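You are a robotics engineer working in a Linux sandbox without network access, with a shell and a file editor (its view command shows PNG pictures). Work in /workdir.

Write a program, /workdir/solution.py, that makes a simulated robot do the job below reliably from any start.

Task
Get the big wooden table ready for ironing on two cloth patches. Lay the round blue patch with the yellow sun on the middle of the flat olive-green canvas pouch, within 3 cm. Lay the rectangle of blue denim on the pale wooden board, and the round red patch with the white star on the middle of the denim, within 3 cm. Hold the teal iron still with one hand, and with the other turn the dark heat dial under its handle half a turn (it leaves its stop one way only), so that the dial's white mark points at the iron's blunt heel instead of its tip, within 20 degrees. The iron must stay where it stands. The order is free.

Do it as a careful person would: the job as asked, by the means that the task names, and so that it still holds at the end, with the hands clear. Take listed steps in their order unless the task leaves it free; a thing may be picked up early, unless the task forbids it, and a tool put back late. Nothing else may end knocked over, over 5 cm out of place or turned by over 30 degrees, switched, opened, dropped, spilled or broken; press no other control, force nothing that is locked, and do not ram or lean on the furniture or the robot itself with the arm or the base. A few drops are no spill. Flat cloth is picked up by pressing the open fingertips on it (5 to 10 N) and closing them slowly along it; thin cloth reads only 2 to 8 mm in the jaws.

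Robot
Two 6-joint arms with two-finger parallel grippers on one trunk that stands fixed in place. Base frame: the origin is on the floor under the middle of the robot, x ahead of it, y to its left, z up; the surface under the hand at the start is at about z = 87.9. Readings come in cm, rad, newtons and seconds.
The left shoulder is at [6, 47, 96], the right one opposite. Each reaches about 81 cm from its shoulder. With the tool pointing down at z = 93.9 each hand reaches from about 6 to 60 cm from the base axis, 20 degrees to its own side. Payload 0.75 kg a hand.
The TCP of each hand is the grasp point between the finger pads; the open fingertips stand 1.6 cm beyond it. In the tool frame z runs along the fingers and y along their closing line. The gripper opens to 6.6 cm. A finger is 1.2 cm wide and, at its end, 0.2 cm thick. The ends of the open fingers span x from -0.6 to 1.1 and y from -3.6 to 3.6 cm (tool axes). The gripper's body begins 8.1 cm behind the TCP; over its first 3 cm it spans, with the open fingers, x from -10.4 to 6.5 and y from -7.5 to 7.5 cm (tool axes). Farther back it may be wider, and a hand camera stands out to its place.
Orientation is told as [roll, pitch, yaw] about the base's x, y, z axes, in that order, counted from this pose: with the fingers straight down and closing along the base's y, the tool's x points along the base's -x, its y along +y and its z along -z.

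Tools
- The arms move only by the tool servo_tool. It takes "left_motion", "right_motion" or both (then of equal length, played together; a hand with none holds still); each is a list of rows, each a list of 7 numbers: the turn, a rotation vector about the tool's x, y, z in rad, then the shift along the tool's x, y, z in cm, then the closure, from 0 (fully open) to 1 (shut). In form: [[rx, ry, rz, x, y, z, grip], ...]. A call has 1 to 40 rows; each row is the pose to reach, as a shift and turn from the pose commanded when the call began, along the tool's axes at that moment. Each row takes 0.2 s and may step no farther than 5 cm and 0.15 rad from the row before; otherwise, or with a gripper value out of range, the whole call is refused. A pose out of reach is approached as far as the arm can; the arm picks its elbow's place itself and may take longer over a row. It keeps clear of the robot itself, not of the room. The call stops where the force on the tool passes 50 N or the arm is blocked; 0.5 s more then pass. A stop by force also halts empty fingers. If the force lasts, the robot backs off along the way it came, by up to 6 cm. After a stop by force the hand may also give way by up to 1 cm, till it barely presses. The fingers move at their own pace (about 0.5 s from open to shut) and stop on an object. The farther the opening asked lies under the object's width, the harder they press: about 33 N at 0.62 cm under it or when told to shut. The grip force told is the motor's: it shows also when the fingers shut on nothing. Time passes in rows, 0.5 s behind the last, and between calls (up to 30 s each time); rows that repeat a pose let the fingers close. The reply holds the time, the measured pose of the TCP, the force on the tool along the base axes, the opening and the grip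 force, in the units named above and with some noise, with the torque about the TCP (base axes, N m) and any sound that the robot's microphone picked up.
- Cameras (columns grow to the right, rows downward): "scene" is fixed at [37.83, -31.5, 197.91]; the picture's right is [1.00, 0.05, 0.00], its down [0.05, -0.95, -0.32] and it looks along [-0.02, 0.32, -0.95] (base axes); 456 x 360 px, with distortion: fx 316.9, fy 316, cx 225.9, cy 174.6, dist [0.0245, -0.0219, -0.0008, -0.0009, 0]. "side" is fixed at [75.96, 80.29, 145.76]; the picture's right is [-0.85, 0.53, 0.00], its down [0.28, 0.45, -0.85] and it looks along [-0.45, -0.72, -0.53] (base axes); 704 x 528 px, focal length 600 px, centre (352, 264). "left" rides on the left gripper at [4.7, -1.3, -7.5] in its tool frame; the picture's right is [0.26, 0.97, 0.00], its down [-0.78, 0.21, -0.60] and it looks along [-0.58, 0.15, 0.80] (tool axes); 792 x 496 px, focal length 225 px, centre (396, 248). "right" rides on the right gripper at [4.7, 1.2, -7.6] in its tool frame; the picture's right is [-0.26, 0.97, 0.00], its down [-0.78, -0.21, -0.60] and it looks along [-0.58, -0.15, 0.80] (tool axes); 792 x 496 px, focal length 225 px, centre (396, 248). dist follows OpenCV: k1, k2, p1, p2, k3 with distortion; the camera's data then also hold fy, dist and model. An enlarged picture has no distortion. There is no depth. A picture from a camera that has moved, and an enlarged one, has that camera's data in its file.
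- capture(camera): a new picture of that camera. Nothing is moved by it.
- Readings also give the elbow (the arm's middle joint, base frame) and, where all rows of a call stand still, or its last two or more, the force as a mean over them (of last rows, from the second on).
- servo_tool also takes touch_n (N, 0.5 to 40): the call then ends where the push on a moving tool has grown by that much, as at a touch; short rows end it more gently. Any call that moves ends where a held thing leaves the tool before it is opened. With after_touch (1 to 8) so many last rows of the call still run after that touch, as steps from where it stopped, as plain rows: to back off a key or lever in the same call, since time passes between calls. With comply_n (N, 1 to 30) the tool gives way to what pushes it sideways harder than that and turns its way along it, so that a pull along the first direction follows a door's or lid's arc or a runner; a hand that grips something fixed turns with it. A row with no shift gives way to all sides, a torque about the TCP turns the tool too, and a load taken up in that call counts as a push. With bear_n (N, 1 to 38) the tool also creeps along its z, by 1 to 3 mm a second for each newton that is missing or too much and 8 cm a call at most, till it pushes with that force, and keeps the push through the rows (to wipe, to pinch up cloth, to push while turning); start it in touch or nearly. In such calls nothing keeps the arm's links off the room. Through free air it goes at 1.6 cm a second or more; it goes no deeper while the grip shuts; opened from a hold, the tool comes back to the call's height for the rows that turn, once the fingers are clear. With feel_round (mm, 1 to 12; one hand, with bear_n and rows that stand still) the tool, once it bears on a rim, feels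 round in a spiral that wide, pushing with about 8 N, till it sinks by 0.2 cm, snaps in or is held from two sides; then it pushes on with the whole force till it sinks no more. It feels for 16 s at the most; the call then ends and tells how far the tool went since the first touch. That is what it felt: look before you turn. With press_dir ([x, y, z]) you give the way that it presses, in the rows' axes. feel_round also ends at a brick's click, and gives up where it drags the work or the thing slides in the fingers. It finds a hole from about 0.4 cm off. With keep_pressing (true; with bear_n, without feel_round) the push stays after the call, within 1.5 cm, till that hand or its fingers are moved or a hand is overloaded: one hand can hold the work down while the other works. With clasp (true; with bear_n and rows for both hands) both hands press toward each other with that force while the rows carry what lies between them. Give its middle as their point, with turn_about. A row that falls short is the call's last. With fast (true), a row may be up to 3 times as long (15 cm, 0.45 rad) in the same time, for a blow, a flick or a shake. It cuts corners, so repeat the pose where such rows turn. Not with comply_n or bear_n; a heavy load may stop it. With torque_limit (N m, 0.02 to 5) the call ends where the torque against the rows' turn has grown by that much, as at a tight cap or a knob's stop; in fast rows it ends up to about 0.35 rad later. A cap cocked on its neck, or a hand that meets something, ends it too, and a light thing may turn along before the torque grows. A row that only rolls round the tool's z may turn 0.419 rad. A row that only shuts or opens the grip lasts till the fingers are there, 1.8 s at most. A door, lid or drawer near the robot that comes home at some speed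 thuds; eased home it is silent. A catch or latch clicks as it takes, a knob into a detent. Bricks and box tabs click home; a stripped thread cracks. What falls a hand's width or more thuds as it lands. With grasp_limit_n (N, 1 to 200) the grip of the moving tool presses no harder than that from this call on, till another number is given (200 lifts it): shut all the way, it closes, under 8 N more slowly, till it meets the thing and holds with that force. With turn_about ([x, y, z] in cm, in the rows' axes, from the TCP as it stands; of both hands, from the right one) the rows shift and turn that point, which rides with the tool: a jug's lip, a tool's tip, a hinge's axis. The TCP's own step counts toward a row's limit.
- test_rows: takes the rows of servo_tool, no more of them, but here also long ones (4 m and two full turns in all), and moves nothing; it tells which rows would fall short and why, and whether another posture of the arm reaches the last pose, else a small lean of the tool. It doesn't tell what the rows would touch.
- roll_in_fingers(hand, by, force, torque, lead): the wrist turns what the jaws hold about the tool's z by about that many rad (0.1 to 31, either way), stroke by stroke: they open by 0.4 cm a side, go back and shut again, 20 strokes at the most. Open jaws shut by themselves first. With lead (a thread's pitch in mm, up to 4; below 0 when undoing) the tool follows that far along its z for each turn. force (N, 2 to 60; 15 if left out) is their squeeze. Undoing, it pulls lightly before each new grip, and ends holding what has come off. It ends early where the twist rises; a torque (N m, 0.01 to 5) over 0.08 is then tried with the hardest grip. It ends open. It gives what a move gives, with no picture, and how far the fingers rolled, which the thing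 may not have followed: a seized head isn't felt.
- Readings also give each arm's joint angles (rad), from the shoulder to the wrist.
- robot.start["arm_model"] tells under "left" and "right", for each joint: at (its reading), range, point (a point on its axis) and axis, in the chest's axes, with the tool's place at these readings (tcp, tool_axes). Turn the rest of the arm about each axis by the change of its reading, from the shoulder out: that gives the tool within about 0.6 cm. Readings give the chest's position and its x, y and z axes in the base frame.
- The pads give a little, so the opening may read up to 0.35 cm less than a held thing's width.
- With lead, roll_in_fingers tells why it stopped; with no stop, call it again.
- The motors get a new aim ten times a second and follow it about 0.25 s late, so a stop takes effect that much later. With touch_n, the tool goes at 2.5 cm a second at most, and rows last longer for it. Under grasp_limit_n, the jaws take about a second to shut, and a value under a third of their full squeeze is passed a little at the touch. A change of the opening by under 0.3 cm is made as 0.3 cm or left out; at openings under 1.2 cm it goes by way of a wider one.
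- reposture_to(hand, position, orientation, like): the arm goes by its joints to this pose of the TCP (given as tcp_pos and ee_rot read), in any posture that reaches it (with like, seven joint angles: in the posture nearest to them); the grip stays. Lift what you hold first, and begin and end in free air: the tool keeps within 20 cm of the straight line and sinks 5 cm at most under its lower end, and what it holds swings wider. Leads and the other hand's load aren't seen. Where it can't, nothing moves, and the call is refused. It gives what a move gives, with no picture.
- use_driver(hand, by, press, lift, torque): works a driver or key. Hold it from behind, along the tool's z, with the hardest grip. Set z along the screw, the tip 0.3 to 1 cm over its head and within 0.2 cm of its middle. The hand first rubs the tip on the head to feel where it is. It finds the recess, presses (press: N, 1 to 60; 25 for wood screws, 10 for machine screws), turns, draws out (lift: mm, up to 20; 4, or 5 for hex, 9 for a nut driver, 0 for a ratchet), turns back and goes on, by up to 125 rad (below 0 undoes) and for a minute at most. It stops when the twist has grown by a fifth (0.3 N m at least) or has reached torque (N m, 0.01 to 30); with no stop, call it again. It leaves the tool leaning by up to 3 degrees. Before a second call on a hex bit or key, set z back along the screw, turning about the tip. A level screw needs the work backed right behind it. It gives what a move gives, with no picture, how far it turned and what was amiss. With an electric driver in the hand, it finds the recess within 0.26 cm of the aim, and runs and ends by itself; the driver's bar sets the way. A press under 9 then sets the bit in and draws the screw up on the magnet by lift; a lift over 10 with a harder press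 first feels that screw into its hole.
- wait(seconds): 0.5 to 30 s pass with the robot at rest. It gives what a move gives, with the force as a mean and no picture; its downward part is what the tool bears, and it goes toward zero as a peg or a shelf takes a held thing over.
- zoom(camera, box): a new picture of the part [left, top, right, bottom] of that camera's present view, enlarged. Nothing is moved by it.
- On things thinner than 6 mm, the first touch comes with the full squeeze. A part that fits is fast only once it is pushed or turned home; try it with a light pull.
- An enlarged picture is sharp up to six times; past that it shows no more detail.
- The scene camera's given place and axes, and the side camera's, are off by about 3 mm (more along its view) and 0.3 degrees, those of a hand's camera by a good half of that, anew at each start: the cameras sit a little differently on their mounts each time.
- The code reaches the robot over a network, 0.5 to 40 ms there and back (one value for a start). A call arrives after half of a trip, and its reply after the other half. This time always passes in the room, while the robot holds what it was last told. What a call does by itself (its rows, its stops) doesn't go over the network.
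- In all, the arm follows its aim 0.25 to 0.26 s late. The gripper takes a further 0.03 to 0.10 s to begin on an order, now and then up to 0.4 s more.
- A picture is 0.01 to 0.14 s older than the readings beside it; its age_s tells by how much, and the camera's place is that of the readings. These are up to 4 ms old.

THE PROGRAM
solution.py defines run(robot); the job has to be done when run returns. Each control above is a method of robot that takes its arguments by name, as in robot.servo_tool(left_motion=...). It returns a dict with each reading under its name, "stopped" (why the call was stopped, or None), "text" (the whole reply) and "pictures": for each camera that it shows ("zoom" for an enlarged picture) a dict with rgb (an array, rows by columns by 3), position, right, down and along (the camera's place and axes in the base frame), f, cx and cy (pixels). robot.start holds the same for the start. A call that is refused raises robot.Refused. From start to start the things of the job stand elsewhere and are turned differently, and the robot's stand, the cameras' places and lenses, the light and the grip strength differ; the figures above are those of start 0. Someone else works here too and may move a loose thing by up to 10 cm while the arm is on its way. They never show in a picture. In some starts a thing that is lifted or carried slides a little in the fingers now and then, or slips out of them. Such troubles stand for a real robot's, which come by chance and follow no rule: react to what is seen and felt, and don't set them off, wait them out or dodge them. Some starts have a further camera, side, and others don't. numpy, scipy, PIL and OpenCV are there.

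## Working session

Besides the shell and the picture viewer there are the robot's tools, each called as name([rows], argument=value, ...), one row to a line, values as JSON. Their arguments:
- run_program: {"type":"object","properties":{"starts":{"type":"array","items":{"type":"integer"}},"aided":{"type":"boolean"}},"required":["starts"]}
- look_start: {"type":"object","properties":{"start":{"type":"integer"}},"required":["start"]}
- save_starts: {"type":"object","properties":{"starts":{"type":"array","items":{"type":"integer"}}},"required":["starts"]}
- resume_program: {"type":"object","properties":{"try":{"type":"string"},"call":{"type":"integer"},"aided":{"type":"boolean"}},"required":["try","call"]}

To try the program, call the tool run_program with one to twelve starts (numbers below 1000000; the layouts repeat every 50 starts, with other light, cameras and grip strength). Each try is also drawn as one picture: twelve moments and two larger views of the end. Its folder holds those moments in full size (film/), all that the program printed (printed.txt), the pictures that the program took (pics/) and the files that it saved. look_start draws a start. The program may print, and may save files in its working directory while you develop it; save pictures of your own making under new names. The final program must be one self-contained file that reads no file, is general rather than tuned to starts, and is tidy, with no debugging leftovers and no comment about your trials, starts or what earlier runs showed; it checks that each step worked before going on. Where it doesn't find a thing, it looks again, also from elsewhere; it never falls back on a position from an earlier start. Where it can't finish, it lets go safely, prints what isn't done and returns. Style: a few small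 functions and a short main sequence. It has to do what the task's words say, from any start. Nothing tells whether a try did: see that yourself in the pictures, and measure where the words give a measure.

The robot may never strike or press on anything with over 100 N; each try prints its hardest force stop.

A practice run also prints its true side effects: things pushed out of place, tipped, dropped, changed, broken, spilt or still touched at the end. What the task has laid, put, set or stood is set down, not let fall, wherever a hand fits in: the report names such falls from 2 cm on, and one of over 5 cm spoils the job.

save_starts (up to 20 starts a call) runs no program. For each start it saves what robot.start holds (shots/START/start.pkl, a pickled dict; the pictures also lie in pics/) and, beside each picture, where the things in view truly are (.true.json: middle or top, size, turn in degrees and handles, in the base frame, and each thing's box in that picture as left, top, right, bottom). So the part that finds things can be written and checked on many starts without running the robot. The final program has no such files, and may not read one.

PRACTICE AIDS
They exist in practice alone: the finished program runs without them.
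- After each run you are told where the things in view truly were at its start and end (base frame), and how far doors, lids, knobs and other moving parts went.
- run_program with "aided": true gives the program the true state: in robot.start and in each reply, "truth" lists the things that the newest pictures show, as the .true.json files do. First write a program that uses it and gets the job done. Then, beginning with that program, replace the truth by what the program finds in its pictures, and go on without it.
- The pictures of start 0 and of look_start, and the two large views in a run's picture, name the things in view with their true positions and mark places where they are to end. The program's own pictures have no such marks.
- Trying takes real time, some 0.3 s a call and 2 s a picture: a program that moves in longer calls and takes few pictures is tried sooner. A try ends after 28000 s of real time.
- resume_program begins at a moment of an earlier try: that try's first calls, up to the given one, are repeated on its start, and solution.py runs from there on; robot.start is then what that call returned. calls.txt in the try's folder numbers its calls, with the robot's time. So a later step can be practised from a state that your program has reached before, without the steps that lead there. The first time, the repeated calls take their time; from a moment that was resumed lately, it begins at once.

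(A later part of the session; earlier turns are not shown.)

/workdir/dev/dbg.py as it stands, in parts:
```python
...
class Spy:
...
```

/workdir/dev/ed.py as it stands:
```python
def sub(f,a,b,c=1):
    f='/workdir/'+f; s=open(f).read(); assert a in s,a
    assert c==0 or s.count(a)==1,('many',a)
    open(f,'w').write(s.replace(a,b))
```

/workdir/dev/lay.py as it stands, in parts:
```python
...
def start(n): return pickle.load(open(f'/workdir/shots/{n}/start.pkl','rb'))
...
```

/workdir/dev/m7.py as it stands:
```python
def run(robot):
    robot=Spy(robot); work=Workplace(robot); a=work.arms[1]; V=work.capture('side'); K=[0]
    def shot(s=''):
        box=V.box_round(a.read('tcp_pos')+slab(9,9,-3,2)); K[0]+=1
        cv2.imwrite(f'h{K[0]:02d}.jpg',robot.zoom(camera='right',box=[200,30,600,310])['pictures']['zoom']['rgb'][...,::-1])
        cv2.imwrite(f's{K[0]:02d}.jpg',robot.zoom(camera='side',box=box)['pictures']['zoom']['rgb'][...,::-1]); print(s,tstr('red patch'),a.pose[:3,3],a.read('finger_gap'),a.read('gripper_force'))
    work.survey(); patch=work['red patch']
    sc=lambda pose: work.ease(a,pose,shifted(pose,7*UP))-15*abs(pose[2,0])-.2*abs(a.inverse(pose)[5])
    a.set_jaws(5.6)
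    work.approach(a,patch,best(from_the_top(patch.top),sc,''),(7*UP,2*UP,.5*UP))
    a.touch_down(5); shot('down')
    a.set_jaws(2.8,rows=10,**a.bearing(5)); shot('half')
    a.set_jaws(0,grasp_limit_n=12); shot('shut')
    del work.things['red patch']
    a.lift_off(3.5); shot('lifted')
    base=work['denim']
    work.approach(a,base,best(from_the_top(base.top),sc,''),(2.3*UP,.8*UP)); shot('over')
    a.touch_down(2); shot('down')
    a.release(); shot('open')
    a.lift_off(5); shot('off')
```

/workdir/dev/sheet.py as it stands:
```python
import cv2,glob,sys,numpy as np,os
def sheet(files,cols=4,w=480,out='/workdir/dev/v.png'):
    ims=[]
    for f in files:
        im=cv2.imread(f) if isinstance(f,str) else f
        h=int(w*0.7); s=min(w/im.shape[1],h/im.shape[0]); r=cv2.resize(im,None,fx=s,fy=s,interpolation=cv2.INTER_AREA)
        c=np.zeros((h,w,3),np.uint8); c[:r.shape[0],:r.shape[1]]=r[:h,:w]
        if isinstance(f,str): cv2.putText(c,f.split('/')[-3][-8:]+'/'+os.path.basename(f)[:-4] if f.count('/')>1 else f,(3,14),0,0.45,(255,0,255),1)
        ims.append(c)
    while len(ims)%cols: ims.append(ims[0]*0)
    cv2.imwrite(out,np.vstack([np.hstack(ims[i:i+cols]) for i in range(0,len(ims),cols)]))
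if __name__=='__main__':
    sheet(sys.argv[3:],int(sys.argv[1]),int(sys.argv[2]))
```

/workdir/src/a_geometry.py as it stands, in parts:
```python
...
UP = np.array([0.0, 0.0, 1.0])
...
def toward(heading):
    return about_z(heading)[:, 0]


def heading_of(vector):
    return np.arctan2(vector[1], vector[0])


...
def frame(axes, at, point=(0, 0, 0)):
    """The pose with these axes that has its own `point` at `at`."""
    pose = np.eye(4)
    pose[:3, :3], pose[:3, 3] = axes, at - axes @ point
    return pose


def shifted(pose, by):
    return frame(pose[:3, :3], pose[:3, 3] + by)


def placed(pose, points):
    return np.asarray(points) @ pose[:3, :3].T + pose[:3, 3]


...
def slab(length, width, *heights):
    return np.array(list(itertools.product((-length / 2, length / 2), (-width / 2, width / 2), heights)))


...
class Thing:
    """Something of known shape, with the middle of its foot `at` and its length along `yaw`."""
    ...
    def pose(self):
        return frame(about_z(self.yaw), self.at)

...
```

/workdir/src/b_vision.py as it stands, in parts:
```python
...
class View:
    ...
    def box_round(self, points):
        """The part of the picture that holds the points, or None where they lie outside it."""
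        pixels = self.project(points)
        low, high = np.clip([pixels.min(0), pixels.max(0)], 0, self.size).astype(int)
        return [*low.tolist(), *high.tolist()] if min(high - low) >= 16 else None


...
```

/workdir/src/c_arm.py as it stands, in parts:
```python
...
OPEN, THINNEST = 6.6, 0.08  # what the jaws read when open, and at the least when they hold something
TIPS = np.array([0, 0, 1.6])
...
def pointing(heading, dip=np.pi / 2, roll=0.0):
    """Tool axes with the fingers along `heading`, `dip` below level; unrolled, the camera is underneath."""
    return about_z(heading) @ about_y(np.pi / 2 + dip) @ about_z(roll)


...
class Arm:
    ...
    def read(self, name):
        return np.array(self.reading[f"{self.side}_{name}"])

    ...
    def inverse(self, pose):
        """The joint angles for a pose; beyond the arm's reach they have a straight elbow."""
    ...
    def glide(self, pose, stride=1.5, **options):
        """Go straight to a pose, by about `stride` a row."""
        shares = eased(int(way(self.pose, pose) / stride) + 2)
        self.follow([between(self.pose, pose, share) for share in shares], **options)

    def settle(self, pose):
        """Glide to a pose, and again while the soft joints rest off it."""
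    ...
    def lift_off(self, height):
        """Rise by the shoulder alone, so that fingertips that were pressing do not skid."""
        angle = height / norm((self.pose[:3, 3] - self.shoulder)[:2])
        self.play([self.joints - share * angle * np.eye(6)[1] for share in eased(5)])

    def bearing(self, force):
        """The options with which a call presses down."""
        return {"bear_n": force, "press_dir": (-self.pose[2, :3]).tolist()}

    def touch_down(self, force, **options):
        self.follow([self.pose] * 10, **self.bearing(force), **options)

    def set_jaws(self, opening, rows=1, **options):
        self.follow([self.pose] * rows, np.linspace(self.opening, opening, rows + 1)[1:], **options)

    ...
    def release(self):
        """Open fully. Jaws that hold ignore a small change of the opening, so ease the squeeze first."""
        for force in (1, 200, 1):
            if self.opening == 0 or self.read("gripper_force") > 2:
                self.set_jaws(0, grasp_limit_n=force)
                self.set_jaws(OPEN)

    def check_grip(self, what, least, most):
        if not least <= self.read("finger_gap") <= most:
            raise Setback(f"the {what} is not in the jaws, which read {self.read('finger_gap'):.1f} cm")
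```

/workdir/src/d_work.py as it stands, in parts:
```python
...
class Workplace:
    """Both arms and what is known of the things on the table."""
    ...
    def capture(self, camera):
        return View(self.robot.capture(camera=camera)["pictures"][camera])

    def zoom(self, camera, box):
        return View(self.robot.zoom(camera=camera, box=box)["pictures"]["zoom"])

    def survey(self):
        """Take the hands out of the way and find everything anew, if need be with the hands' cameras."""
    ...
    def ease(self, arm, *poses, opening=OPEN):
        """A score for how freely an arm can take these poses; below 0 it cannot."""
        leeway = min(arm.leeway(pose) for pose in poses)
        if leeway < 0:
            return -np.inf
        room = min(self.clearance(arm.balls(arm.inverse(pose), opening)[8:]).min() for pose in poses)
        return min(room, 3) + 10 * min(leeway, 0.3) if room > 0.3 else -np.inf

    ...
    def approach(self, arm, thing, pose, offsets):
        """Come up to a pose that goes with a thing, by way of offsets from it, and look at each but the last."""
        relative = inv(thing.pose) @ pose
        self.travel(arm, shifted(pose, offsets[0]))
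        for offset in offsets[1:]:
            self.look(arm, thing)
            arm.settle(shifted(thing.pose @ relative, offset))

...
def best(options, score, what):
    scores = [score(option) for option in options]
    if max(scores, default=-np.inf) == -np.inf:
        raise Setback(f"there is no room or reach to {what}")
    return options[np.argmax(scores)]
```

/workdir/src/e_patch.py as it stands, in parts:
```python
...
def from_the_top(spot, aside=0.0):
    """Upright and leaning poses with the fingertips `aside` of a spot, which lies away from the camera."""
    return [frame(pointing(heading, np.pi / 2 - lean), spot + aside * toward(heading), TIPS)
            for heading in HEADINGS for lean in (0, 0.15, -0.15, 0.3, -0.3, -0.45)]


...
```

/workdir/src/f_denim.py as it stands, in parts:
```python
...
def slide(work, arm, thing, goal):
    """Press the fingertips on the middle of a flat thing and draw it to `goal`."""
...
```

View /workdir/dev/v.png

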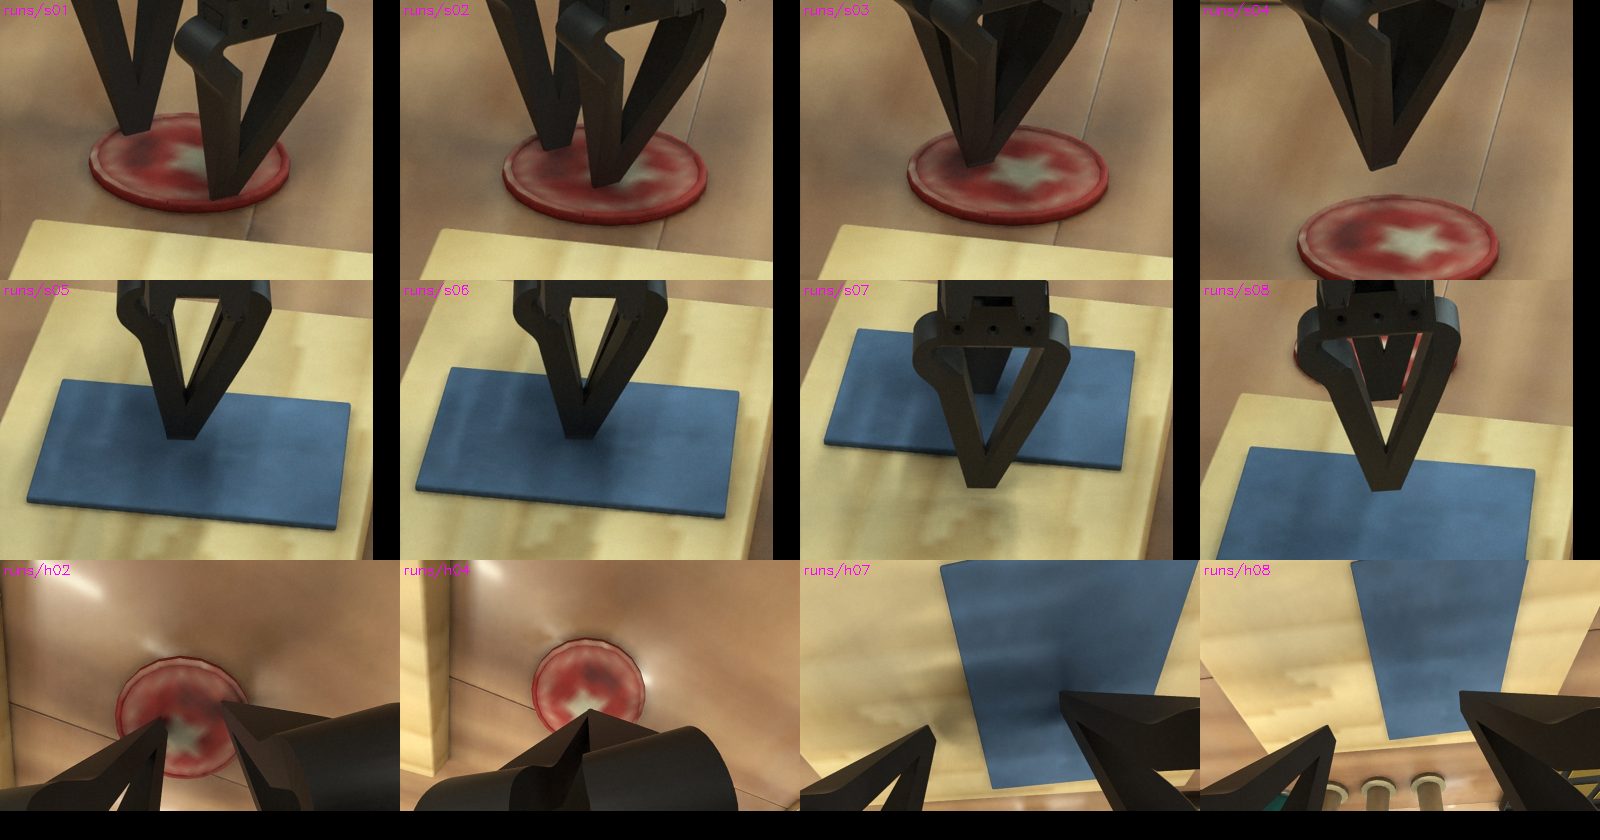

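```bash
cd /workdir && for r in 026_start27 026_start0; do dev/lg $r | grep -B7 "SETBACK the right arm" | cut -c1-130 | grep -v SETB; echo; done; dev/lg 026_start0 | grep -e "look.*red patch" | awk 'NR%2==0' | cut -c1-125
python3 - <<'E'
import sys; sys.path.insert(0,'/workdir/dev')
from ed import sub
s=open('dev/m7.py').read(); i=s.index('    a.set_jaws(5.6)')
open('dev/m7.py','w').write(s[:i]+'''    work.approach(a,patch,best(from_the_top(patch.at,3),sc,''),(7*UP,2*UP,.5*UP))
    a.touch_down(2); a.glide(shifted(a.pose,2.4*np.cross(a.pose[:3,1],-UP)),stride=.4,**a.bearing(2)); shot('wedged')
    a.set_jaws(0,grasp_limit_n=6); shot('shut')
    del work.things['red patch']
    a.lift_off(3.5); shot('lifted')
    base=work['denim']
    work.approach(a,base,best(from_the_top(base.top,1.7),sc,''),(2.3*UP,.8*UP)); shot('over')
    a.touch_down(2); shot('down')
    a.release(); shot('open')
    a.glide(shifted(a.pose,1.5*np.cross(a.pose[:3,1],UP)+2*UP),stride=.6); shot('out')
    a.lift_off(3); shot('off')
''')
E
dev/mk m7
```

```text
 look 128 [ 0.1 -0.1 -0.1] [ 0.4 -0.2 0.2] red patch m1.00 s1.00 at [ 41. -22.7] 1 d0.1 true [40.6,-22.5,88.1] yaw -135.0 tilt 180
358 653.5 r play 3 [0.4 0. 2.3 0. ] [42.77,-20.66,89.91] gap 6.55 0.0  err [ 0. -0.2 -0.1] [-2 -2 6 -4 -5 -7]
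359 654.5 r play 2 [-0.5 0.3 -0.5 0. ] [42.66,-20.48,89.91] gap 6.55 0.0  err [-0.1 -0. -0.1] [-1 -2 6 3 -6 -2]
360 657.0 r play 10 [-0. -0. 0. 0.] [42.89,-20.27,89.56] gap 6.55 0.0 
361 658.9 r play 7 [2.8 0.1 0.4 0. ] [41.24,-21.56,89.57] gap 6.58 0.7  err [ 0. 0.4 -0. ] [ 6 8 -12 2 5 -16]
362 659.6 r play 1 [-0. 0. -0. 1.] [41.22,-21.61,89.59] gap 6.55 9.9 
363 661.7 r play 4 [-0.4 -0.2 -5.5 1. ] [40.97,-22.15,92.91] gap 4.06 0.0 stopped in row 4 (right hand): the held thing left the t
--
 look 137 [-0.1 -0.1 -0.2] [-0.2 0.1 0.1] red patch m1.00 s1.00 at [ 39.7 -24. ] 1 d0.0 true [40.0,-22.9,88.1] yaw -136.0 tilt 180
381 694.3 r play 2 [ 0. -0. 1.4 0. ] [41.02,-21.25,90.2] gap 6.61 0.1  err [ 0.2 -0.1 0.1] [-2 0 -4 -2 3 -2]
382 695.2 r play 2 [-0.1 0.4 0.1 0. ] [40.85,-21.26,89.95] gap 6.61 0.1  err [-0.1 -0. -0.2] [ 0 0 6 2 -6 2]
383 697.7 r play 10 [0. 0. 0. 0.] [40.83,-21.19,89.58] gap 6.61 0.1 
384 699.7 r play 7 [2.5 0. 0. 0. ] [39.75,-22.39,89.57] gap 6.61 0.0  err [0.1 0.9 0. ] [ 14 10 -16 3 -4 -16]
385 700.4 r play 1 [-0. -0. -0. 1.] [39.76,-22.43,89.57] gap 6.55 9.7 
386 702.1 r play 4 [-0.4 -0.3 -5.4 1. ] [39.67,-23.17,92.9] gap 4.51 0.1 stopped in row 4 (right hand): the held thing left the to

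318 630.7 r play 2 [-0.6 0.5 -1.7 0. ] [29.18,-12.04,91.36] gap 6.6 0.1  err [-0.1 -0. -0.2] [ 1 2 3 0 -2 2]
319 631.6 r play 2 [-0.1 -0. -0.6 0. ] [29.4,-11.92,91.98] gap 6.6 0.1  err [0.1 0.1 0.4] [-1 -9 -2 1 -2 0]
 look 122 [-0.1 0.1 -0. ] [ 0. -0.2 0.2] red patch m0.72 s0.95 at [ 26.4 -12.1] -5 d0.1 true [26.3,-12.1,88.1] yaw 67.0 |tab 0.8 0
321 634.1 r play 3 [ 0.5 -0.9 3.5 0. ] [29.33,-12.3,90.2] gap 6.6 0.1  err [ 0. -0.1 -0. ] [-3 0 1 4 0 -8]
322 636.6 r play 10 [ 0. -0. 0. 0.] [29.29,-12.34,89.54] gap 6.6 0.1 
323 638.6 r play 7 [ 2.5 0.1 -0.1 0. ] [28.3,-12.33,89.54] gap 6.6 0.1  err [ 1.4 -0.1 0.1] [-22 12 -22 -21 1 -19]
324 642.9 r play 1 [ 0. -0. 0. 1.] [27.44,-12.24,89.52] gap 2.44 0.0 stopped in row 1 (right hand): the held thing left the tool; 

 look 86 [-0.1 -0.1 -0. ] [-0.3 -0.8 -0.2] red patch m0.81 s1.00 at [33.8 -7.8] -3 d0.1 true [33.8,-7.6,88.1] yaw 72.0 |tab 0
 look 95 [-0.2 0. -0. ] [-0.4 -1.1 0.2] red patch m0.83 s1.00 at [33.7 -9. ] -0 d0.1 true [33.7,-8.7,88.1] yaw 74.0 |tab 0.3 
 look 104 [-0.2 0.2 -0.1] [-0.1 -0.2 -0.6] red patch m0.83 s1.00 at [ 31. -10.5] -6 d0.2 true [31.2,-10.5,88.1] yaw 69.0 |tab
 look 113 [-0.1 0.1 -0.1] [-0.2 -0.2 -0.1] red patch m0.70 s1.00 at [ 28.5 -11.3] 4 d0.1 true [28.6,-11.3,88.1] yaw 64.0 |tab
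 look 122 [-0.1 0.1 -0. ] [ 0. -0.2 0.2] red patch m0.72 s0.95 at [ 26.4 -12.1] -5 d0.1 true [26.3,-12.1,88.1] yaw 67.0 |tab 
1165 solution.py
```

resume_program(try="026_start27", call=257, aided=true)

```text
start 27: the program crashed; ended at 478 s after 29 calls; force stops 0; side effects: patch doesn't lie flat; picture: runs/032_start27/film.png
truly, at the start (base frame, cm): iron-on patch middle [29.9, 29.0, 88.1], turned 58.0 degrees; stiff canvas pouch middle [45.0, 38.3, 89.0], turned 110.0 degrees; stiffened denim cuff middle [39.8, -39.6, 88.1], turned -89.0 degrees; sanded sign board middle [54.6, -40.0, 89.0], turned -84.0 degrees; sew-on patch middle [49.5, -20.0, 88.1], turned -88.0 degrees; iron middle [43.3, 4.1, 95.5], turned 33.0 degrees; iron heat dial middle [44.5, 5.0, 95.9], turned to 0.0 degrees (shut 0.0, open 270.0); leather label middle [55.4, 47.8, 88.1], turned -83.0 degrees; leather label middle [54.4, 56.2, 88.1], turned -84.0 degrees; leather label middle [56.4, 39.4, 88.1], turned -82.0 degrees; leather label middle [61.9, 48.5, 88.1], turned -84.0 degrees; leather label middle [60.9, 57.0, 88.1], turned -81.0 degrees
truly, at the end (base frame, cm): iron-on patch middle [44.9, 38.4, 90.1], turned 87.0 degrees; stiff canvas pouch middle [45.0, 38.3, 89.0], turned 110.0 degrees; stiffened denim cuff middle [55.0, -39.7, 90.1], turned -82.0 degrees; sanded sign board middle [54.6, -40.0, 89.0], turned -84.0 degrees; sew-on patch middle [50.4, -25.7, 89.2], turned -177.0 degrees; iron middle [42.9, 4.4, 95.5], turned 32.0 degrees; iron heat dial middle [44.2, 5.2, 95.9], turned to 180.0 degrees (shut 0.0, open 270.0); brass tag middle [65.5, -18.0, 88.5], turned -80.0 degrees; brass tag middle [66.1, -23.1, 88.5], turned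 -87.0 degrees; brass tag middle [64.9, -12.8, 88.5], turned -82.0 degrees; brass tag tray middle [67.9, -17.7, 88.7], turned -83.0 degrees; brass tag middle [70.3, -17.4, 88.5], turned -82.0 degrees; brass tag middle [70.9, -22.6, 88.5], turned -83.0 degrees; brass tag middle [69.7, -12.3, 88.5], turned -81.0 degrees; yarn core middle [69.0, -35.7, 90.5], turned -83.0 degrees; thread cone middle [65.8, 1.2, 93.7], turned 33.0 degrees
truly, parts that move: iron heat dial turns from 0 (shut) to 270 (open) degrees: 0 at the start, 0 to 180 on the way, 180 at the end
wedged [49.3, -20.0, 88.1] yaw -90.0 tilt 0  [ 50.21 -19.45  89.95] 6.61 0.0
shut [49.2, -20.1, 88.6] yaw -89.0 tilt 9  [ 50.12 -19.51  89.83] 6.44 3.8
lifted [49.5, -21.1, 93.1] yaw -83.0 tilt 34  [ 50.39 -20.26  93.51] 4.68 0.2
Traceback (most recent call last):
  File "solution.py", line 1161, in run
    work.approach(a,base,best(from_the_top(base.top,1.7),sc,''),(2.3*UP,.8*UP)); shot('over')
    ~~~~~~~~~~~~~^^^^^^^^^^^^^^^^^^^^^^^^^^^^^^^^^^^^^^^^^^^^^^^^^^^^^^^^^^^^^^
  File "solution.py", line 700, in approach
    self.travel(arm, shifted(pose, offsets[0]))
    ~~~~~~~~~~~^^^^^^^^^^^^^^^^^^^^^^^^^^^^^^^^
  File "solution.py", line 695, in travel
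    arm.play(route(lift))
    ~~~~~~~~^^^^^^^^^^^^^
  File "solution.py", line 1144, in play
    _play(self,path,openings,**o)
    ~~~~~^^^^^^^^^^^^^^^^^^^^^^^^
  File "solution.py", line 524, in play
    raise Setback(f"the {self.side} arm was stopped: {self.reading['stopped'] or 'it fell short'}")
<run_path>.Setback: the right arm was stopped: stopped in row 5 (right hand): the held thing left the tool; the commanded pose is now the measured one
```

```bash
cd /workdir && python3 dev/sheet.py 4 400 runs/032_start27/s0?.jpg runs/032_start27/h0[2468].jpg
```

```text
(no output)
```

View /workdir/dev/v.png

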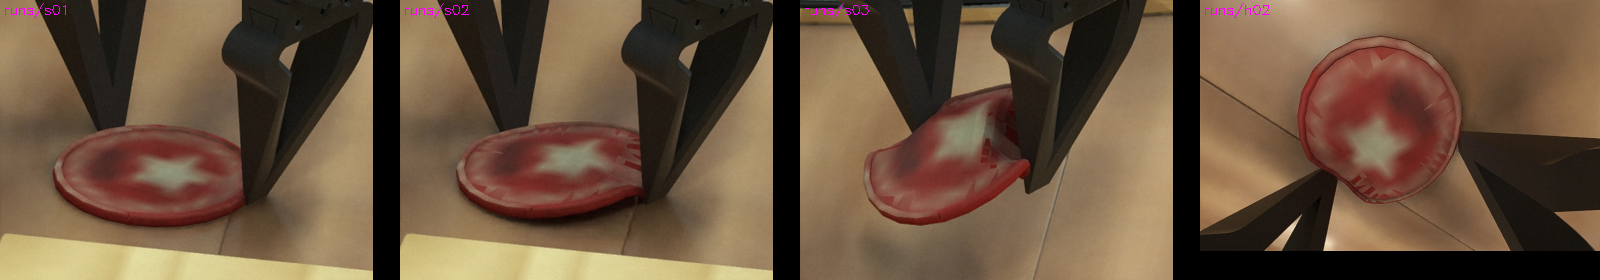

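```bash
cd /workdir && cat > dev/m8.py <<'E'
def run(robot):
    robot=Spy(robot); work=Workplace(robot); a=work.arms[1]; K=[0]; side='side' in robot.start['pictures']
    V=work.capture('side') if side else None
    def shot(s,pic=True):
        if side: p=robot.zoom(camera='side',box=V.box_round(a.read('tcp_pos')+slab(8,8,-3,2)))
        else: p=robot.zoom(camera='right',box=[200,30,600,310])
        if pic: cv2.imwrite(f's{K[0]:02d}_{s}.jpg',p['pictures']['zoom']['rgb'][...,::-1])
        t=TR['sew-on patch']; return f"{s} g{a.read('finger_gap'):.1f} f{a.read('gripper_force'):.0f} z{t['centre'][2]-Z:.1f} t{t['tilt']}"
    def soft(f,*x,**k):
        try: f(*x,**k)
        except Setback as e: out.append('STOP'); f(*x,**k)
    work.survey(); home=work['red patch'].at.copy(); Z=TR['sew-on patch']['centre'][2]
    for kind,rel in TRIALS:
        K[0]+=1; out=[]; t=TR['sew-on patch']; patch=work.things['red patch']=Thing('red patch',(*t['centre'][:2],88),0); yaw=np.radians(t['yaw']+rel)
        sc=lambda pose: work.ease(a,pose,shifted(pose,7*UP))-15*abs(pose[2,0])-.2*abs(a.inverse(pose)[5])
        def poses(spot,aside): return best([frame(pointing(h),spot+aside*toward(h),TIPS) for h in (yaw,yaw+np.pi)],sc,'')
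        try:
            aside=METHOD(kind,work,a,patch,poses,soft); out.append(shot('1shut')); axes=a.pose[:3,:3]
            del work.things['red patch']
            a.lift_off(3.5); a.glide(shifted(a.pose,(3,3,0))); a.glide(frame(axes,home+aside*toward(heading_of(-axes[:,0])+np.pi*0)*0+3*UP,TIPS)); out.append(shot('2up'))
            a.settle(shifted(a.pose,-2.2*UP)); PUT(kind,a); out.append(shot('3open')); p=a.pose
            AWAY(kind,a); out.append(shot('4off')); out.append(placed(inv(p),TR['sew-on patch']['centre'])[:2].round(1))
        except Setback as e:
            out.append(str(e)[-70:-40]); a.release(); a.lift_off(4); out.append(shot('5fail'))
        print(K[0],kind,rel,'|',*out,sep=' ')
def METHOD(kind,work,a,patch,poses,soft):
    if kind[0]=='top':
        a.set_jaws(kind[1]); work.approach(a,patch,poses(patch.top,0),(6*UP,2*UP,.5*UP)); a.touch_down(kind[2])
        soft(a.set_jaws,0,rows=16,grasp_limit_n=200,**a.bearing(kind[2])); soft(a.set_jaws,0); return 0
    work.approach(a,patch,poses(patch.at,3),(6*UP,2*UP,.5*UP))
    a.touch_down(2); a.glide(shifted(a.pose,2.4*np.cross(a.pose[:3,1],-UP)),stride=.4,**a.bearing(2))
    soft(a.set_jaws,0,rows=12,grasp_limit_n=kind[1],**a.bearing(2)); soft(a.set_jaws,0); return 1.5
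def PUT(kind,a):
    a.touch_down(2); a.set_jaws(0,grasp_limit_n=200); a.set_jaws(OPEN,rows=10); a.release()
def AWAY(kind,a):
    a.glide(shifted(a.pose,1.5*np.cross(a.pose[:3,1],UP)+2*UP),stride=.6); a.lift_off(3)
TRIALS=[(('top',6.0,10),0),(('top',6.0,10),45),(('top',6.0,10),90),(('top',6.6,8),0),(('top',6.6,8),90),(('rim',200),0),(('rim',200),45),(('rim',200),90)]
E
dev/mk m8
```

```text
1183 solution.py
```

run_program(starts=[27], aided=true)

```text
start 27: the program ran to its end; ended at 316 s after 206 calls; force stops 0; side effects: patch is still touched; picture: runs/033_start27/film.png
truly, at the start (base frame, cm): iron-on patch middle [29.9, 29.0, 88.1], turned 58.0 degrees; stiff canvas pouch middle [45.0, 38.3, 89.0], turned 110.0 degrees; stiffened denim cuff middle [39.8, -39.6, 88.1], turned -89.0 degrees; sanded sign board middle [54.6, -40.0, 89.0], turned -84.0 degrees; sew-on patch middle [49.5, -20.0, 88.1], turned -88.0 degrees; iron middle [43.3, 4.1, 95.5], turned 33.0 degrees; iron heat dial middle [44.5, 5.0, 95.9], turned to 0.0 degrees (shut 0.0, open 270.0); leather label middle [55.4, 47.8, 88.1], turned -83.0 degrees; leather label middle [54.4, 56.2, 88.1], turned -84.0 degrees; leather label middle [56.4, 39.4, 88.1], turned -82.0 degrees; leather label middle [61.9, 48.5, 88.1], turned -84.0 degrees; leather label middle [60.9, 57.0, 88.1], turned -81.0 degrees
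truly, at the end (base frame, cm): iron-on patch middle [29.9, 29.0, 88.1], turned 58.0 degrees; stiff canvas pouch middle [45.0, 38.3, 89.0], turned 110.0 degrees; stiffened denim cuff middle [39.8, -39.6, 88.1], turned -89.0 degrees; sanded sign board middle [54.6, -40.0, 89.0], turned -84.0 degrees; sew-on patch middle [49.6, -20.3, 93.6], turned -84.0 degrees; iron middle [43.3, 4.1, 95.5], turned 33.0 degrees; iron heat dial middle [44.5, 5.0, 95.9], turned to 0.0 degrees (shut 0.0, open 270.0); brass tag middle [65.5, -18.0, 88.5], turned -80.0 degrees; brass tag middle [66.1, -23.1, 88.5], turned -87.0 degrees; brass tag middle [64.9, -12.8, 88.5], turned -82.0 degrees; brass tag tray middle [67.9, -17.7, 88.7], turned -83.0 degrees; brass tag middle [70.3, -17.4, 88.5], turned -82.0 degrees; brass tag middle [70.9, -22.6, 88.5], turned -83.0 degrees; brass tag middle [69.7, -12.3, 88.5], turned -81.0 degrees; yarn core middle [69.0, -35.7, 90.5], turned -83.0 degrees; thread cone middle [65.8, 1.2, 93.7], turned 33.0 degrees
truly, parts that move: iron heat dial turns from 0 (shut) to 270 (open) degrees: 0 at the start, 0 to 0 on the way, 0 at the end
1 ('top', 6.0, 10) 0 | 1shut g0.0 f26 z0.0 t0 2up g0.0 f26 z0.0 t0 3open g6.5 f0 z0.1 t2 4off g6.5 f0 z0.0 t0 [-0.2  2.2]
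2 ('top', 6.0, 10) 45 | 1shut g0.0 f26 z0.0 t0 2up g0.0 f26 z0.0 t0 3open g6.6 f0 z0.0 t0 4off g6.6 f0 z0.0 t0 [ 1.1 -2. ]
3 ('top', 6.0, 10) 90 | 1shut g0.0 f25 z0.0 t0 2up g0.0 f26 z0.0 t0 3open g6.6 f0 z0.0 t0 4off g6.6 f0 z0.0 t0 [ 1.6 -0.8]
4 ('top', 6.6, 8) 0 | 1shut g0.0 f26 z0.0 t0 2up g0.0 f26 z0.0 t0 3open g6.5 f0 z0.0 t0 4off g6.6 f0 z0.0 t0 [0.4 4.5]
5 ('top', 6.6, 8) 90 | 1shut g0.0 f26 z0.0 t0 2up g0.0 f26 z0.0 t0 3open g6.6 f0 z0.0 t0 4off g6.6 f0 z0.0 t0 [3.  0.5]
6 ('rim', 200) 0 | 1shut g1.6 f32 z2.2 t35 2up g1.5 f31 z5.0 t39 3open g6.5 f0 z0.7 t10 4off g6.5 f0 z0.0 t0 [1.1 0.8]
7 ('rim', 200) 45 | STOP 1shut g2.9 f32 z2.0 t39 2up g2.6 f33 z4.4 t46 3open g6.5 f0 z0.6 t7 4off g6.6 f0 z0.0 t0 [1.8 0.8]
8 ('rim', 200) 90 | 1shut g1.9 f33 z2.1 t13 2up g1.9 f33 z4.7 t13 3open g6.4 f0 z1.1 t4 4off g6.6 f0 z5.5 t5 [0.3 1.1]
```

```bash
cd /workdir && python3 dev/sheet.py 8 240 runs/033_start27/s??_*.jpg
```

```text
(no output)
```

View /workdir/dev/v.png

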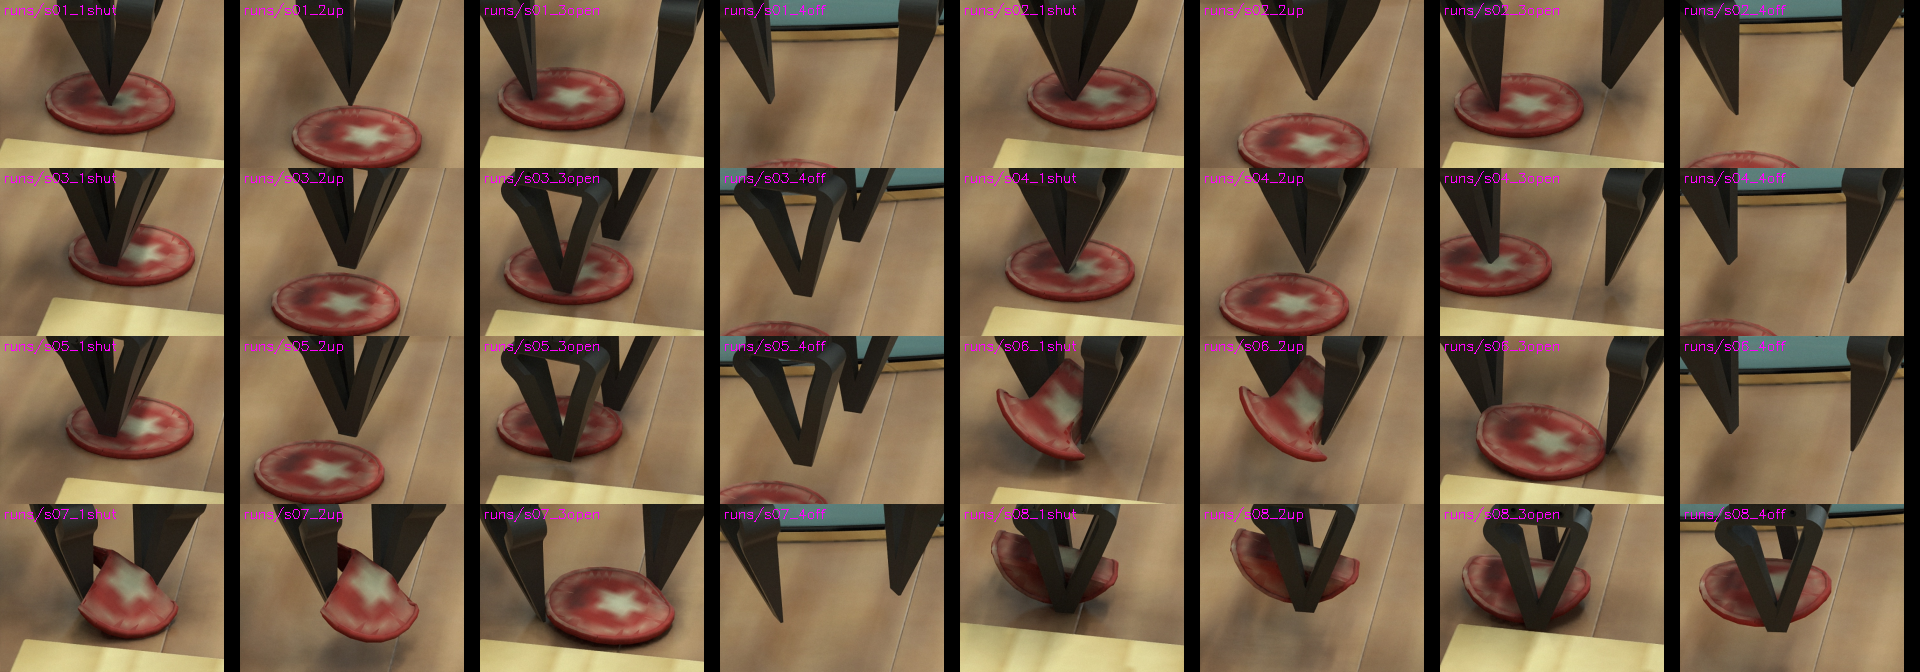

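```bash
cd /workdir && python3 - <<'E'
s=open('dev/m8.py').read(); i=s.index('def METHOD')
open('dev/m8.py','w').write(s[:i]+'''def METHOD(kind,work,a,patch,poses,soft):
    a.set_jaws(kind[1]); ch=np.sqrt(3.5**2-kind[1]**2/4)
    work.approach(a,patch,poses(patch.at,ch+1.8),(6*UP,2*UP,.5*UP))
    a.touch_down(2); a.glide(shifted(a.pose,2.4*np.cross(a.pose[:3,1],-UP)),stride=.4,**a.bearing(2))
    soft(a.set_jaws,0,rows=12,grasp_limit_n=200,**a.bearing(2)); soft(a.set_jaws,0); return 1.5
def PUT(kind,a):
    a.touch_down(2); a.set_jaws(0,grasp_limit_n=200); a.set_jaws(OPEN,rows=10); a.release()
def AWAY(kind,a):
    a.glide(shifted(a.pose,1.5*np.cross(a.pose[:3,1],UP)+2*UP),stride=.6); a.lift_off(3)
TRIALS=[(('rim',o),r) for o in (5.2,5.9) for r in (0,22,45,67,90,135)]
''')
E
dev/mk m8
```

```text
1181 solution.py
```

run_program(starts=[27], aided=true)

```text
start 27: the program crashed; ended at 182 s after 124 calls; force stops 0; side effects: sanded board is still touched; picture: runs/034_start27/film.png
truly, at the start (base frame, cm): iron-on patch middle [29.9, 29.0, 88.1], turned 58.0 degrees; stiff canvas pouch middle [45.0, 38.3, 89.0], turned 110.0 degrees; stiffened denim cuff middle [39.8, -39.6, 88.1], turned -89.0 degrees; sanded sign board middle [54.6, -40.0, 89.0], turned -84.0 degrees; sew-on patch middle [49.5, -20.0, 88.1], turned -88.0 degrees; iron middle [43.3, 4.1, 95.5], turned 33.0 degrees; iron heat dial middle [44.5, 5.0, 95.9], turned to 0.0 degrees (shut 0.0, open 270.0); leather label middle [55.4, 47.8, 88.1], turned -83.0 degrees; leather label middle [54.4, 56.2, 88.1], turned -84.0 degrees; leather label middle [56.4, 39.4, 88.1], turned -82.0 degrees; leather label middle [61.9, 48.5, 88.1], turned -84.0 degrees; leather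 label middle [60.9, 57.0, 88.1], turned -81.0 degrees
truly, at the end (base frame, cm): iron-on patch middle [29.9, 29.0, 88.1], turned 58.0 degrees; stiff canvas pouch middle [45.0, 38.3, 89.0], turned 110.0 degrees; stiffened denim cuff middle [39.8, -39.6, 88.1], turned -89.0 degrees; sanded sign board middle [55.0, -41.2, 89.0], turned -87.0 degrees; sew-on patch middle [58.3, -25.6, 88.1], turned -69.0 degrees; iron middle [43.3, 4.1, 95.5], turned 33.0 degrees; iron heat dial middle [44.5, 5.0, 95.9], turned to 0.0 degrees (shut 0.0, open 270.0); brass tag middle [66.1, -23.1, 88.5], turned -87.0 degrees; yarn core middle [69.0, -35.7, 90.5], turned -83.0 degrees; brass tag middle [65.5, -18.0, 88.5], turned -80.0 degrees; brass tag middle [70.9, -22.6, 88.5], turned -83.0 degrees; brass tag tray middle [67.9, -17.7, 88.7], turned -83.0 degrees; brass tag middle [70.3, -17.4, 88.5], turned -82.0 degrees; yarn core middle [69.6, -41.7, 90.5], turned -83.0 degrees; brass tag middle [64.9, -12.8, 88.5], turned -82.0 degrees; brass tag middle [69.7, -12.3, 88.5], turned -81.0 degrees
truly, parts that move: iron heat dial turns from 0 (shut) to 270 (open) degrees: 0 at the start, 0 to 0 on the way, 0 at the end
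1 ('rim', 5.2) 0 | 1shut g0.0 f26 z0.0 t0 2up g0.0 f26 z0.0 t0 3open g6.5 f0 z0.0 t2 4off g6.6 f0 z0.0 t0 [ 2.7 -2.1]
2 ('rim', 5.2) 22 | 1shut g0.0 f26 z0.0 t0 2up g0.0 f26 z0.0 t0 3open g6.5 f0 z0.0 t0 4off g6.6 f0 z0.0 t0 [ 5.7 -0.8]
3 ('rim', 5.2) 45 | STOP e held thing left the tool; th 5fail g6.6 f0 z0.0 t0
4 ('rim', 5.2) 67 | 1shut g0.0 f24 z0.0 t0 2up g0.0 f24 z0.0 t0 3open g6.5 f0 z0.0 t0 4off g6.5 f0 z0.0 t0 [9.6 4.6]
5 ('rim', 5.2) 90 |  5fail g5.2 f0 z0.0 t0
Traceback (most recent call last):
  File "solution.py", line 1164, in run
    aside=METHOD(kind,work,a,patch,poses,soft); out.append(shot('1shut')); axes=a.pose[:3,:3]
  File "solution.py", line 1174, in METHOD
    work.approach(a,patch,poses(patch.at,ch+1.8),(6*UP,2*UP,.5*UP))
    ~~~~~~~~~~~~~^^^^^^^^^^^^^^^^^^^^^^^^^^^^^^^^^^^^^^^^^^^^^^^^^^
  File "solution.py", line 703, in approach
    arm.settle(shifted(thing.pose @ relative, offset))
    ~~~~~~~~~~^^^^^^^^^^^^^^^^^^^^^^^^^^^^^^^^^^^^^^^^
  File "solution.py", line 541, in settle
    raise Setback(f"the {self.side} hand did not get where it was sent")
<run_path>.Setback: the right hand did not get where it was sent

During handling of the above exception, another exception occurred:

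Traceback (most recent call last):
  File "solution.py", line 1170, in run
    out.append(str(e)[-70:-40]); a.release(); a.lift_off(4); out.append(shot('5fail'))
                                              ~~~~~~~~~~^^^
  File "solution.py", line 546, in lift_off
    self.play([self.joints - share * angle * np.eye(6)[1] for share in eased(5)])
    ~~~~~~~~~^^^^^^^^^^^^^^^^^^^^^^^^^^^^^^^^^^^^^^^^^^^^^^^^^^^^^^^^^^^^^^^^^^^^
  File "solution.py", line 1144, in play
    _play(self,path,openings,**o)
    ~~~~~^^^^^^^^^^^^^^^^^^^^^^^^
  File "solution.py", line 524, in play
    raise Setback(f"the {self.side} arm was stopped: {self.reading['stopped'] or 'it fell short'}")
<run_path>.Setback: the right arm was stopped: it fell short
```

```bash
cd /workdir && python3 dev/sheet.py 8 240 runs/034_start27/s??_[23]*.jpg
```

```text
(no output)
```

View /workdir/dev/v.png

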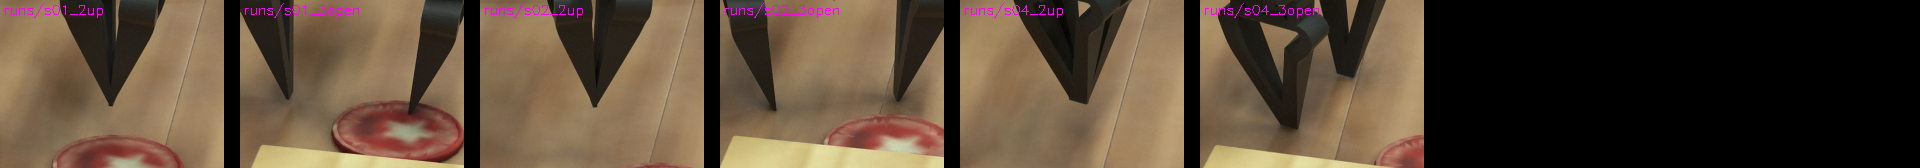

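```bash
cd /workdir && cat > dev/m8.py <<'E'
def run(robot):
    robot=Spy(robot); work=Workplace(robot); a=work.arms[1]; K=[0]; side='side' in robot.start['pictures']
    V=work.capture('side') if side else None
    def shot(s,pic=True):
        if side: p=robot.zoom(camera='side',box=V.box_round(a.read('tcp_pos')+slab(8,8,-3,2)))
        else: p=robot.zoom(camera='right',box=[200,30,600,310])
        if pic: cv2.imwrite(f's{K[0]:02d}_{s}.jpg',p['pictures']['zoom']['rgb'][...,::-1])
        t=TR['sew-on patch']; return f"{s} g{a.read('finger_gap'):.1f} f{a.read('gripper_force'):.0f} z{t['centre'][2]-Z:.1f} t{t['tilt']}"
    def soft(f,*x,**k):
        try: f(*x,**k)
        except Setback as e: out.append('STOP'); f(*x,**k)
    work.survey(); home=np.array([*HOME,88.]) if HOME else work['red patch'].at.copy(); Z=TR['sew-on patch']['centre'][2]; off=work['red patch'].at-TR['sew-on patch']['centre']
    def get():
        t=TR['sew-on patch']; p=work.things['red patch']=Thing('red patch',(*(t['centre']+off)[:2],88),0); return p,t['yaw']
    for kind,rel in TRIALS:
        K[0]+=1; out=[]; patch,yaw=get()
        if norm(patch.at-home)>3.3: slide(work,a,patch,home); patch,yaw=get()
        yaw=np.radians(yaw+rel)
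        sc=lambda pose: work.ease(a,pose,shifted(pose,7*UP))-15*abs(pose[2,0])-.2*abs(a.inverse(pose)[5])
        def poses(spot,aside,y=0,tilt=0): return best([frame(pointing(h)@Rotation.from_rotvec((tilt,0,0)).as_matrix(),spot+aside*toward(h),TIPS+(0,y,0)) for h in (yaw,yaw+np.pi)],sc,'')
        try:
            METHOD(kind,work,a,patch,poses,soft); out.append(shot('1shut')); axes=a.pose[:3,:3]
            del work.things['red patch']; a.lift_off(3.5); a.check_grip('',.08,6.58)
            a.glide(shifted(a.pose,(3,3,0))); a.glide(frame(axes,home+3*UP,TIPS)); out.append(shot('2up'))
            a.settle(shifted(a.pose,-2.2*UP)); PUT(kind,a); out.append(shot('3open')); p=a.pose
            AWAY(kind,a); out.append(shot('4off')); out.append(placed(inv(p),TR['sew-on patch']['centre']+off)[:2].round(1))
        except Setback as e:
            out.append(str(e)[-70:][:30]); a.release(); a.lift_off(3); out.append(shot('5fail'))
        robot.capture(camera='right'); print(K[0],kind,rel,'|',*out,sep=' ')
def METHOD(kind,work,a,patch,poses,soft):
    a.set_jaws(kind[1])
    if kind[0]=='top':
        work.approach(a,patch,poses(patch.top,0),(6*UP,2*UP,.5*UP)); a.touch_down(kind[2])
        soft(a.set_jaws,0,rows=38,grasp_limit_n=200,**a.bearing(kind[2]))
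    elif kind[0]=='one':
        work.approach(a,patch,poses(patch.top,0,kind[1]/2-4.1,-kind[3]),(6*UP,2*UP,.5*UP)); a.touch_down(kind[2])
        soft(a.set_jaws,0,rows=16,grasp_limit_n=200,**a.bearing(kind[2]))
    else:
        work.approach(a,patch,poses(patch.at,np.sqrt(3.5**2-kind[1]**2/4)+1.6),(6*UP,2*UP,.5*UP))
        a.touch_down(2); a.glide(shifted(a.pose,2.4*np.cross(a.pose[:3,1],-UP)),stride=.4,**a.bearing(2))
        soft(a.set_jaws,0,rows=12,grasp_limit_n=200,**a.bearing(2))
    soft(a.set_jaws,0)
def PUT(kind,a):
    if kind[0]=='rim': a.touch_down(2)
    a.set_jaws(0,grasp_limit_n=200); a.set_jaws(OPEN,rows=10); a.release()
def AWAY(kind,a):
    if kind[0]=='rim': a.glide(shifted(a.pose,1.5*np.cross(a.pose[:3,1],UP)+2*UP),stride=.6)
    a.lift_off(3)
HOME=(44,-20)
TRIALS=[(('top',6.2,2),0),(('top',6.2,5),90)]+[(('one',6.2,6,t),r) for t,r in ((.025,0),(.025,90),(.045,0),(.045,45),(.045,90))]+[(('rim',6.2),r) for r in (0,30,60,90,90,135)]
E
dev/mk m8
```

```text
1196 solution.py
```

run_program(starts=[27], aided=true)

```text
start 27: the program ran to its end; ended at 609 s after 392 calls; force stops 0; side effects: none; picture: runs/035_start27/film.png
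truly, at the start (base frame, cm): iron-on patch middle [29.9, 29.0, 88.1], turned 58.0 degrees; stiff canvas pouch middle [45.0, 38.3, 89.0], turned 110.0 degrees; stiffened denim cuff middle [39.8, -39.6, 88.1], turned -89.0 degrees; sanded sign board middle [54.6, -40.0, 89.0], turned -84.0 degrees; sew-on patch middle [49.5, -20.0, 88.1], turned -88.0 degrees; iron middle [43.3, 4.1, 95.5], turned 33.0 degrees; iron heat dial middle [44.5, 5.0, 95.9], turned to 0.0 degrees (shut 0.0, open 270.0); leather label middle [55.4, 47.8, 88.1], turned -83.0 degrees; leather label middle [54.4, 56.2, 88.1], turned -84.0 degrees; leather label middle [56.4, 39.4, 88.1], turned -82.0 degrees; leather label middle [61.9, 48.5, 88.1], turned -84.0 degrees; leather label middle [60.9, 57.0, 88.1], turned -81.0 degrees
truly, at the end (base frame, cm): iron-on patch middle [29.9, 29.0, 88.1], turned 58.0 degrees; stiff canvas pouch middle [45.0, 38.3, 89.0], turned 110.0 degrees; stiffened denim cuff middle [39.8, -39.6, 88.1], turned -89.0 degrees; sanded sign board middle [54.6, -40.2, 89.0], turned -84.0 degrees; sew-on patch middle [40.8, -19.1, 88.1], turned -132.0 degrees; iron middle [43.3, 4.1, 95.5], turned 33.0 degrees; iron heat dial middle [44.5, 5.0, 95.9], turned to 0.0 degrees (shut 0.0, open 270.0); brass tag middle [65.5, -18.0, 88.5], turned -80.0 degrees; brass tag middle [64.9, -12.8, 88.5], turned -82.0 degrees; brass tag middle [66.1, -23.1, 88.5], turned -87.0 degrees; brass tag tray middle [67.9, -17.7, 88.7], turned -83.0 degrees; brass tag middle [70.3, -17.4, 88.5], turned -82.0 degrees; brass tag middle [69.7, -12.3, 88.5], turned -81.0 degrees; brass tag middle [70.9, -22.6, 88.5], turned -83.0 degrees; yarn core middle [69.0, -35.7, 90.5], turned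 -83.0 degrees; thread cone middle [65.8, 1.2, 93.7], turned 33.0 degrees
truly, parts that move: iron heat dial turns from 0 (shut) to 270 (open) degrees: 0 at the start, 0 to 0 on the way, 0 at the end
1 ('top', 6.2, 2) 0 | 1shut g0.0 f26 z0.0 t0 the  is not in the jaws, which 5fail g6.5 f0 z0.0 t0
2 ('top', 6.2, 5) 90 | 1shut g0.0 f23 z0.0 t0 the  is not in the jaws, which 5fail g6.6 f0 z0.0 t0
3 ('one', 6.2, 6, 0.025) 0 | 1shut g0.0 f26 z0.0 t0 the  is not in the jaws, which 5fail g6.6 f0 z0.0 t0
4 ('one', 6.2, 6, 0.025) 90 | 1shut g0.0 f26 z0.0 t0 the  is not in the jaws, which 5fail g6.6 f0 z0.0 t0
5 ('one', 6.2, 6, 0.045) 0 | 1shut g0.0 f26 z0.0 t0 the  is not in the jaws, which 5fail g6.6 f0 z0.0 t0
6 ('one', 6.2, 6, 0.045) 45 | 1shut g0.0 f26 z0.0 t0 the  is not in the jaws, which 5fail g6.6 f0 z0.0 t0
7 ('one', 6.2, 6, 0.045) 90 | 1shut g0.0 f26 z0.0 t0 the  is not in the jaws, which 5fail g6.6 f0 z0.0 t0
8 ('rim', 6.2) 0 | 1shut g1.9 f31 z1.5 t22 2up g1.9 f31 z3.9 t28 3open g6.6 f0 z0.0 t0 4off g6.6 f0 z0.0 t0 [ 3.2 -0.2]
9 ('rim', 6.2) 30 | 1shut g0.0 f24 z0.0 t0 the  is not in the jaws, which 5fail g6.6 f0 z0.0 t0
10 ('rim', 6.2) 60 | STOP 1shut g2.0 f33 z2.0 t37 2up g2.0 f33 z4.5 t36 3open g6.4 f0 z0.0 t0 4off g6.6 f0 z0.0 t0 [2.8 0.3]
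11 ('rim', 6.2) 90 | 1shut g0.0 f26 z0.0 t0 the  is not in the jaws, which 5fail g6.6 f0 z0.0 t0
12 ('rim', 6.2) 90 | 1shut g2.4 f33 z1.6 t5 2up g2.4 f30 z4.1 t12 3open g6.5 f0 z0.0 t0 4off g6.6 f0 z0.0 t0 [3.5 0.1]
13 ('rim', 6.2) 135 | STOP 1shut g2.0 f32 z2.1 t41 2up g2.0 f32 z4.7 t41 3open g6.5 f0 z0.0 t0 4off g6.6 f0 z0.0 t0 [ 2.7 -0.3]
```

```bash
cd /workdir && python3 dev/sheet.py 8 240 runs/035_start27/s??_[13]*.jpg
```

```text
(no output)
```

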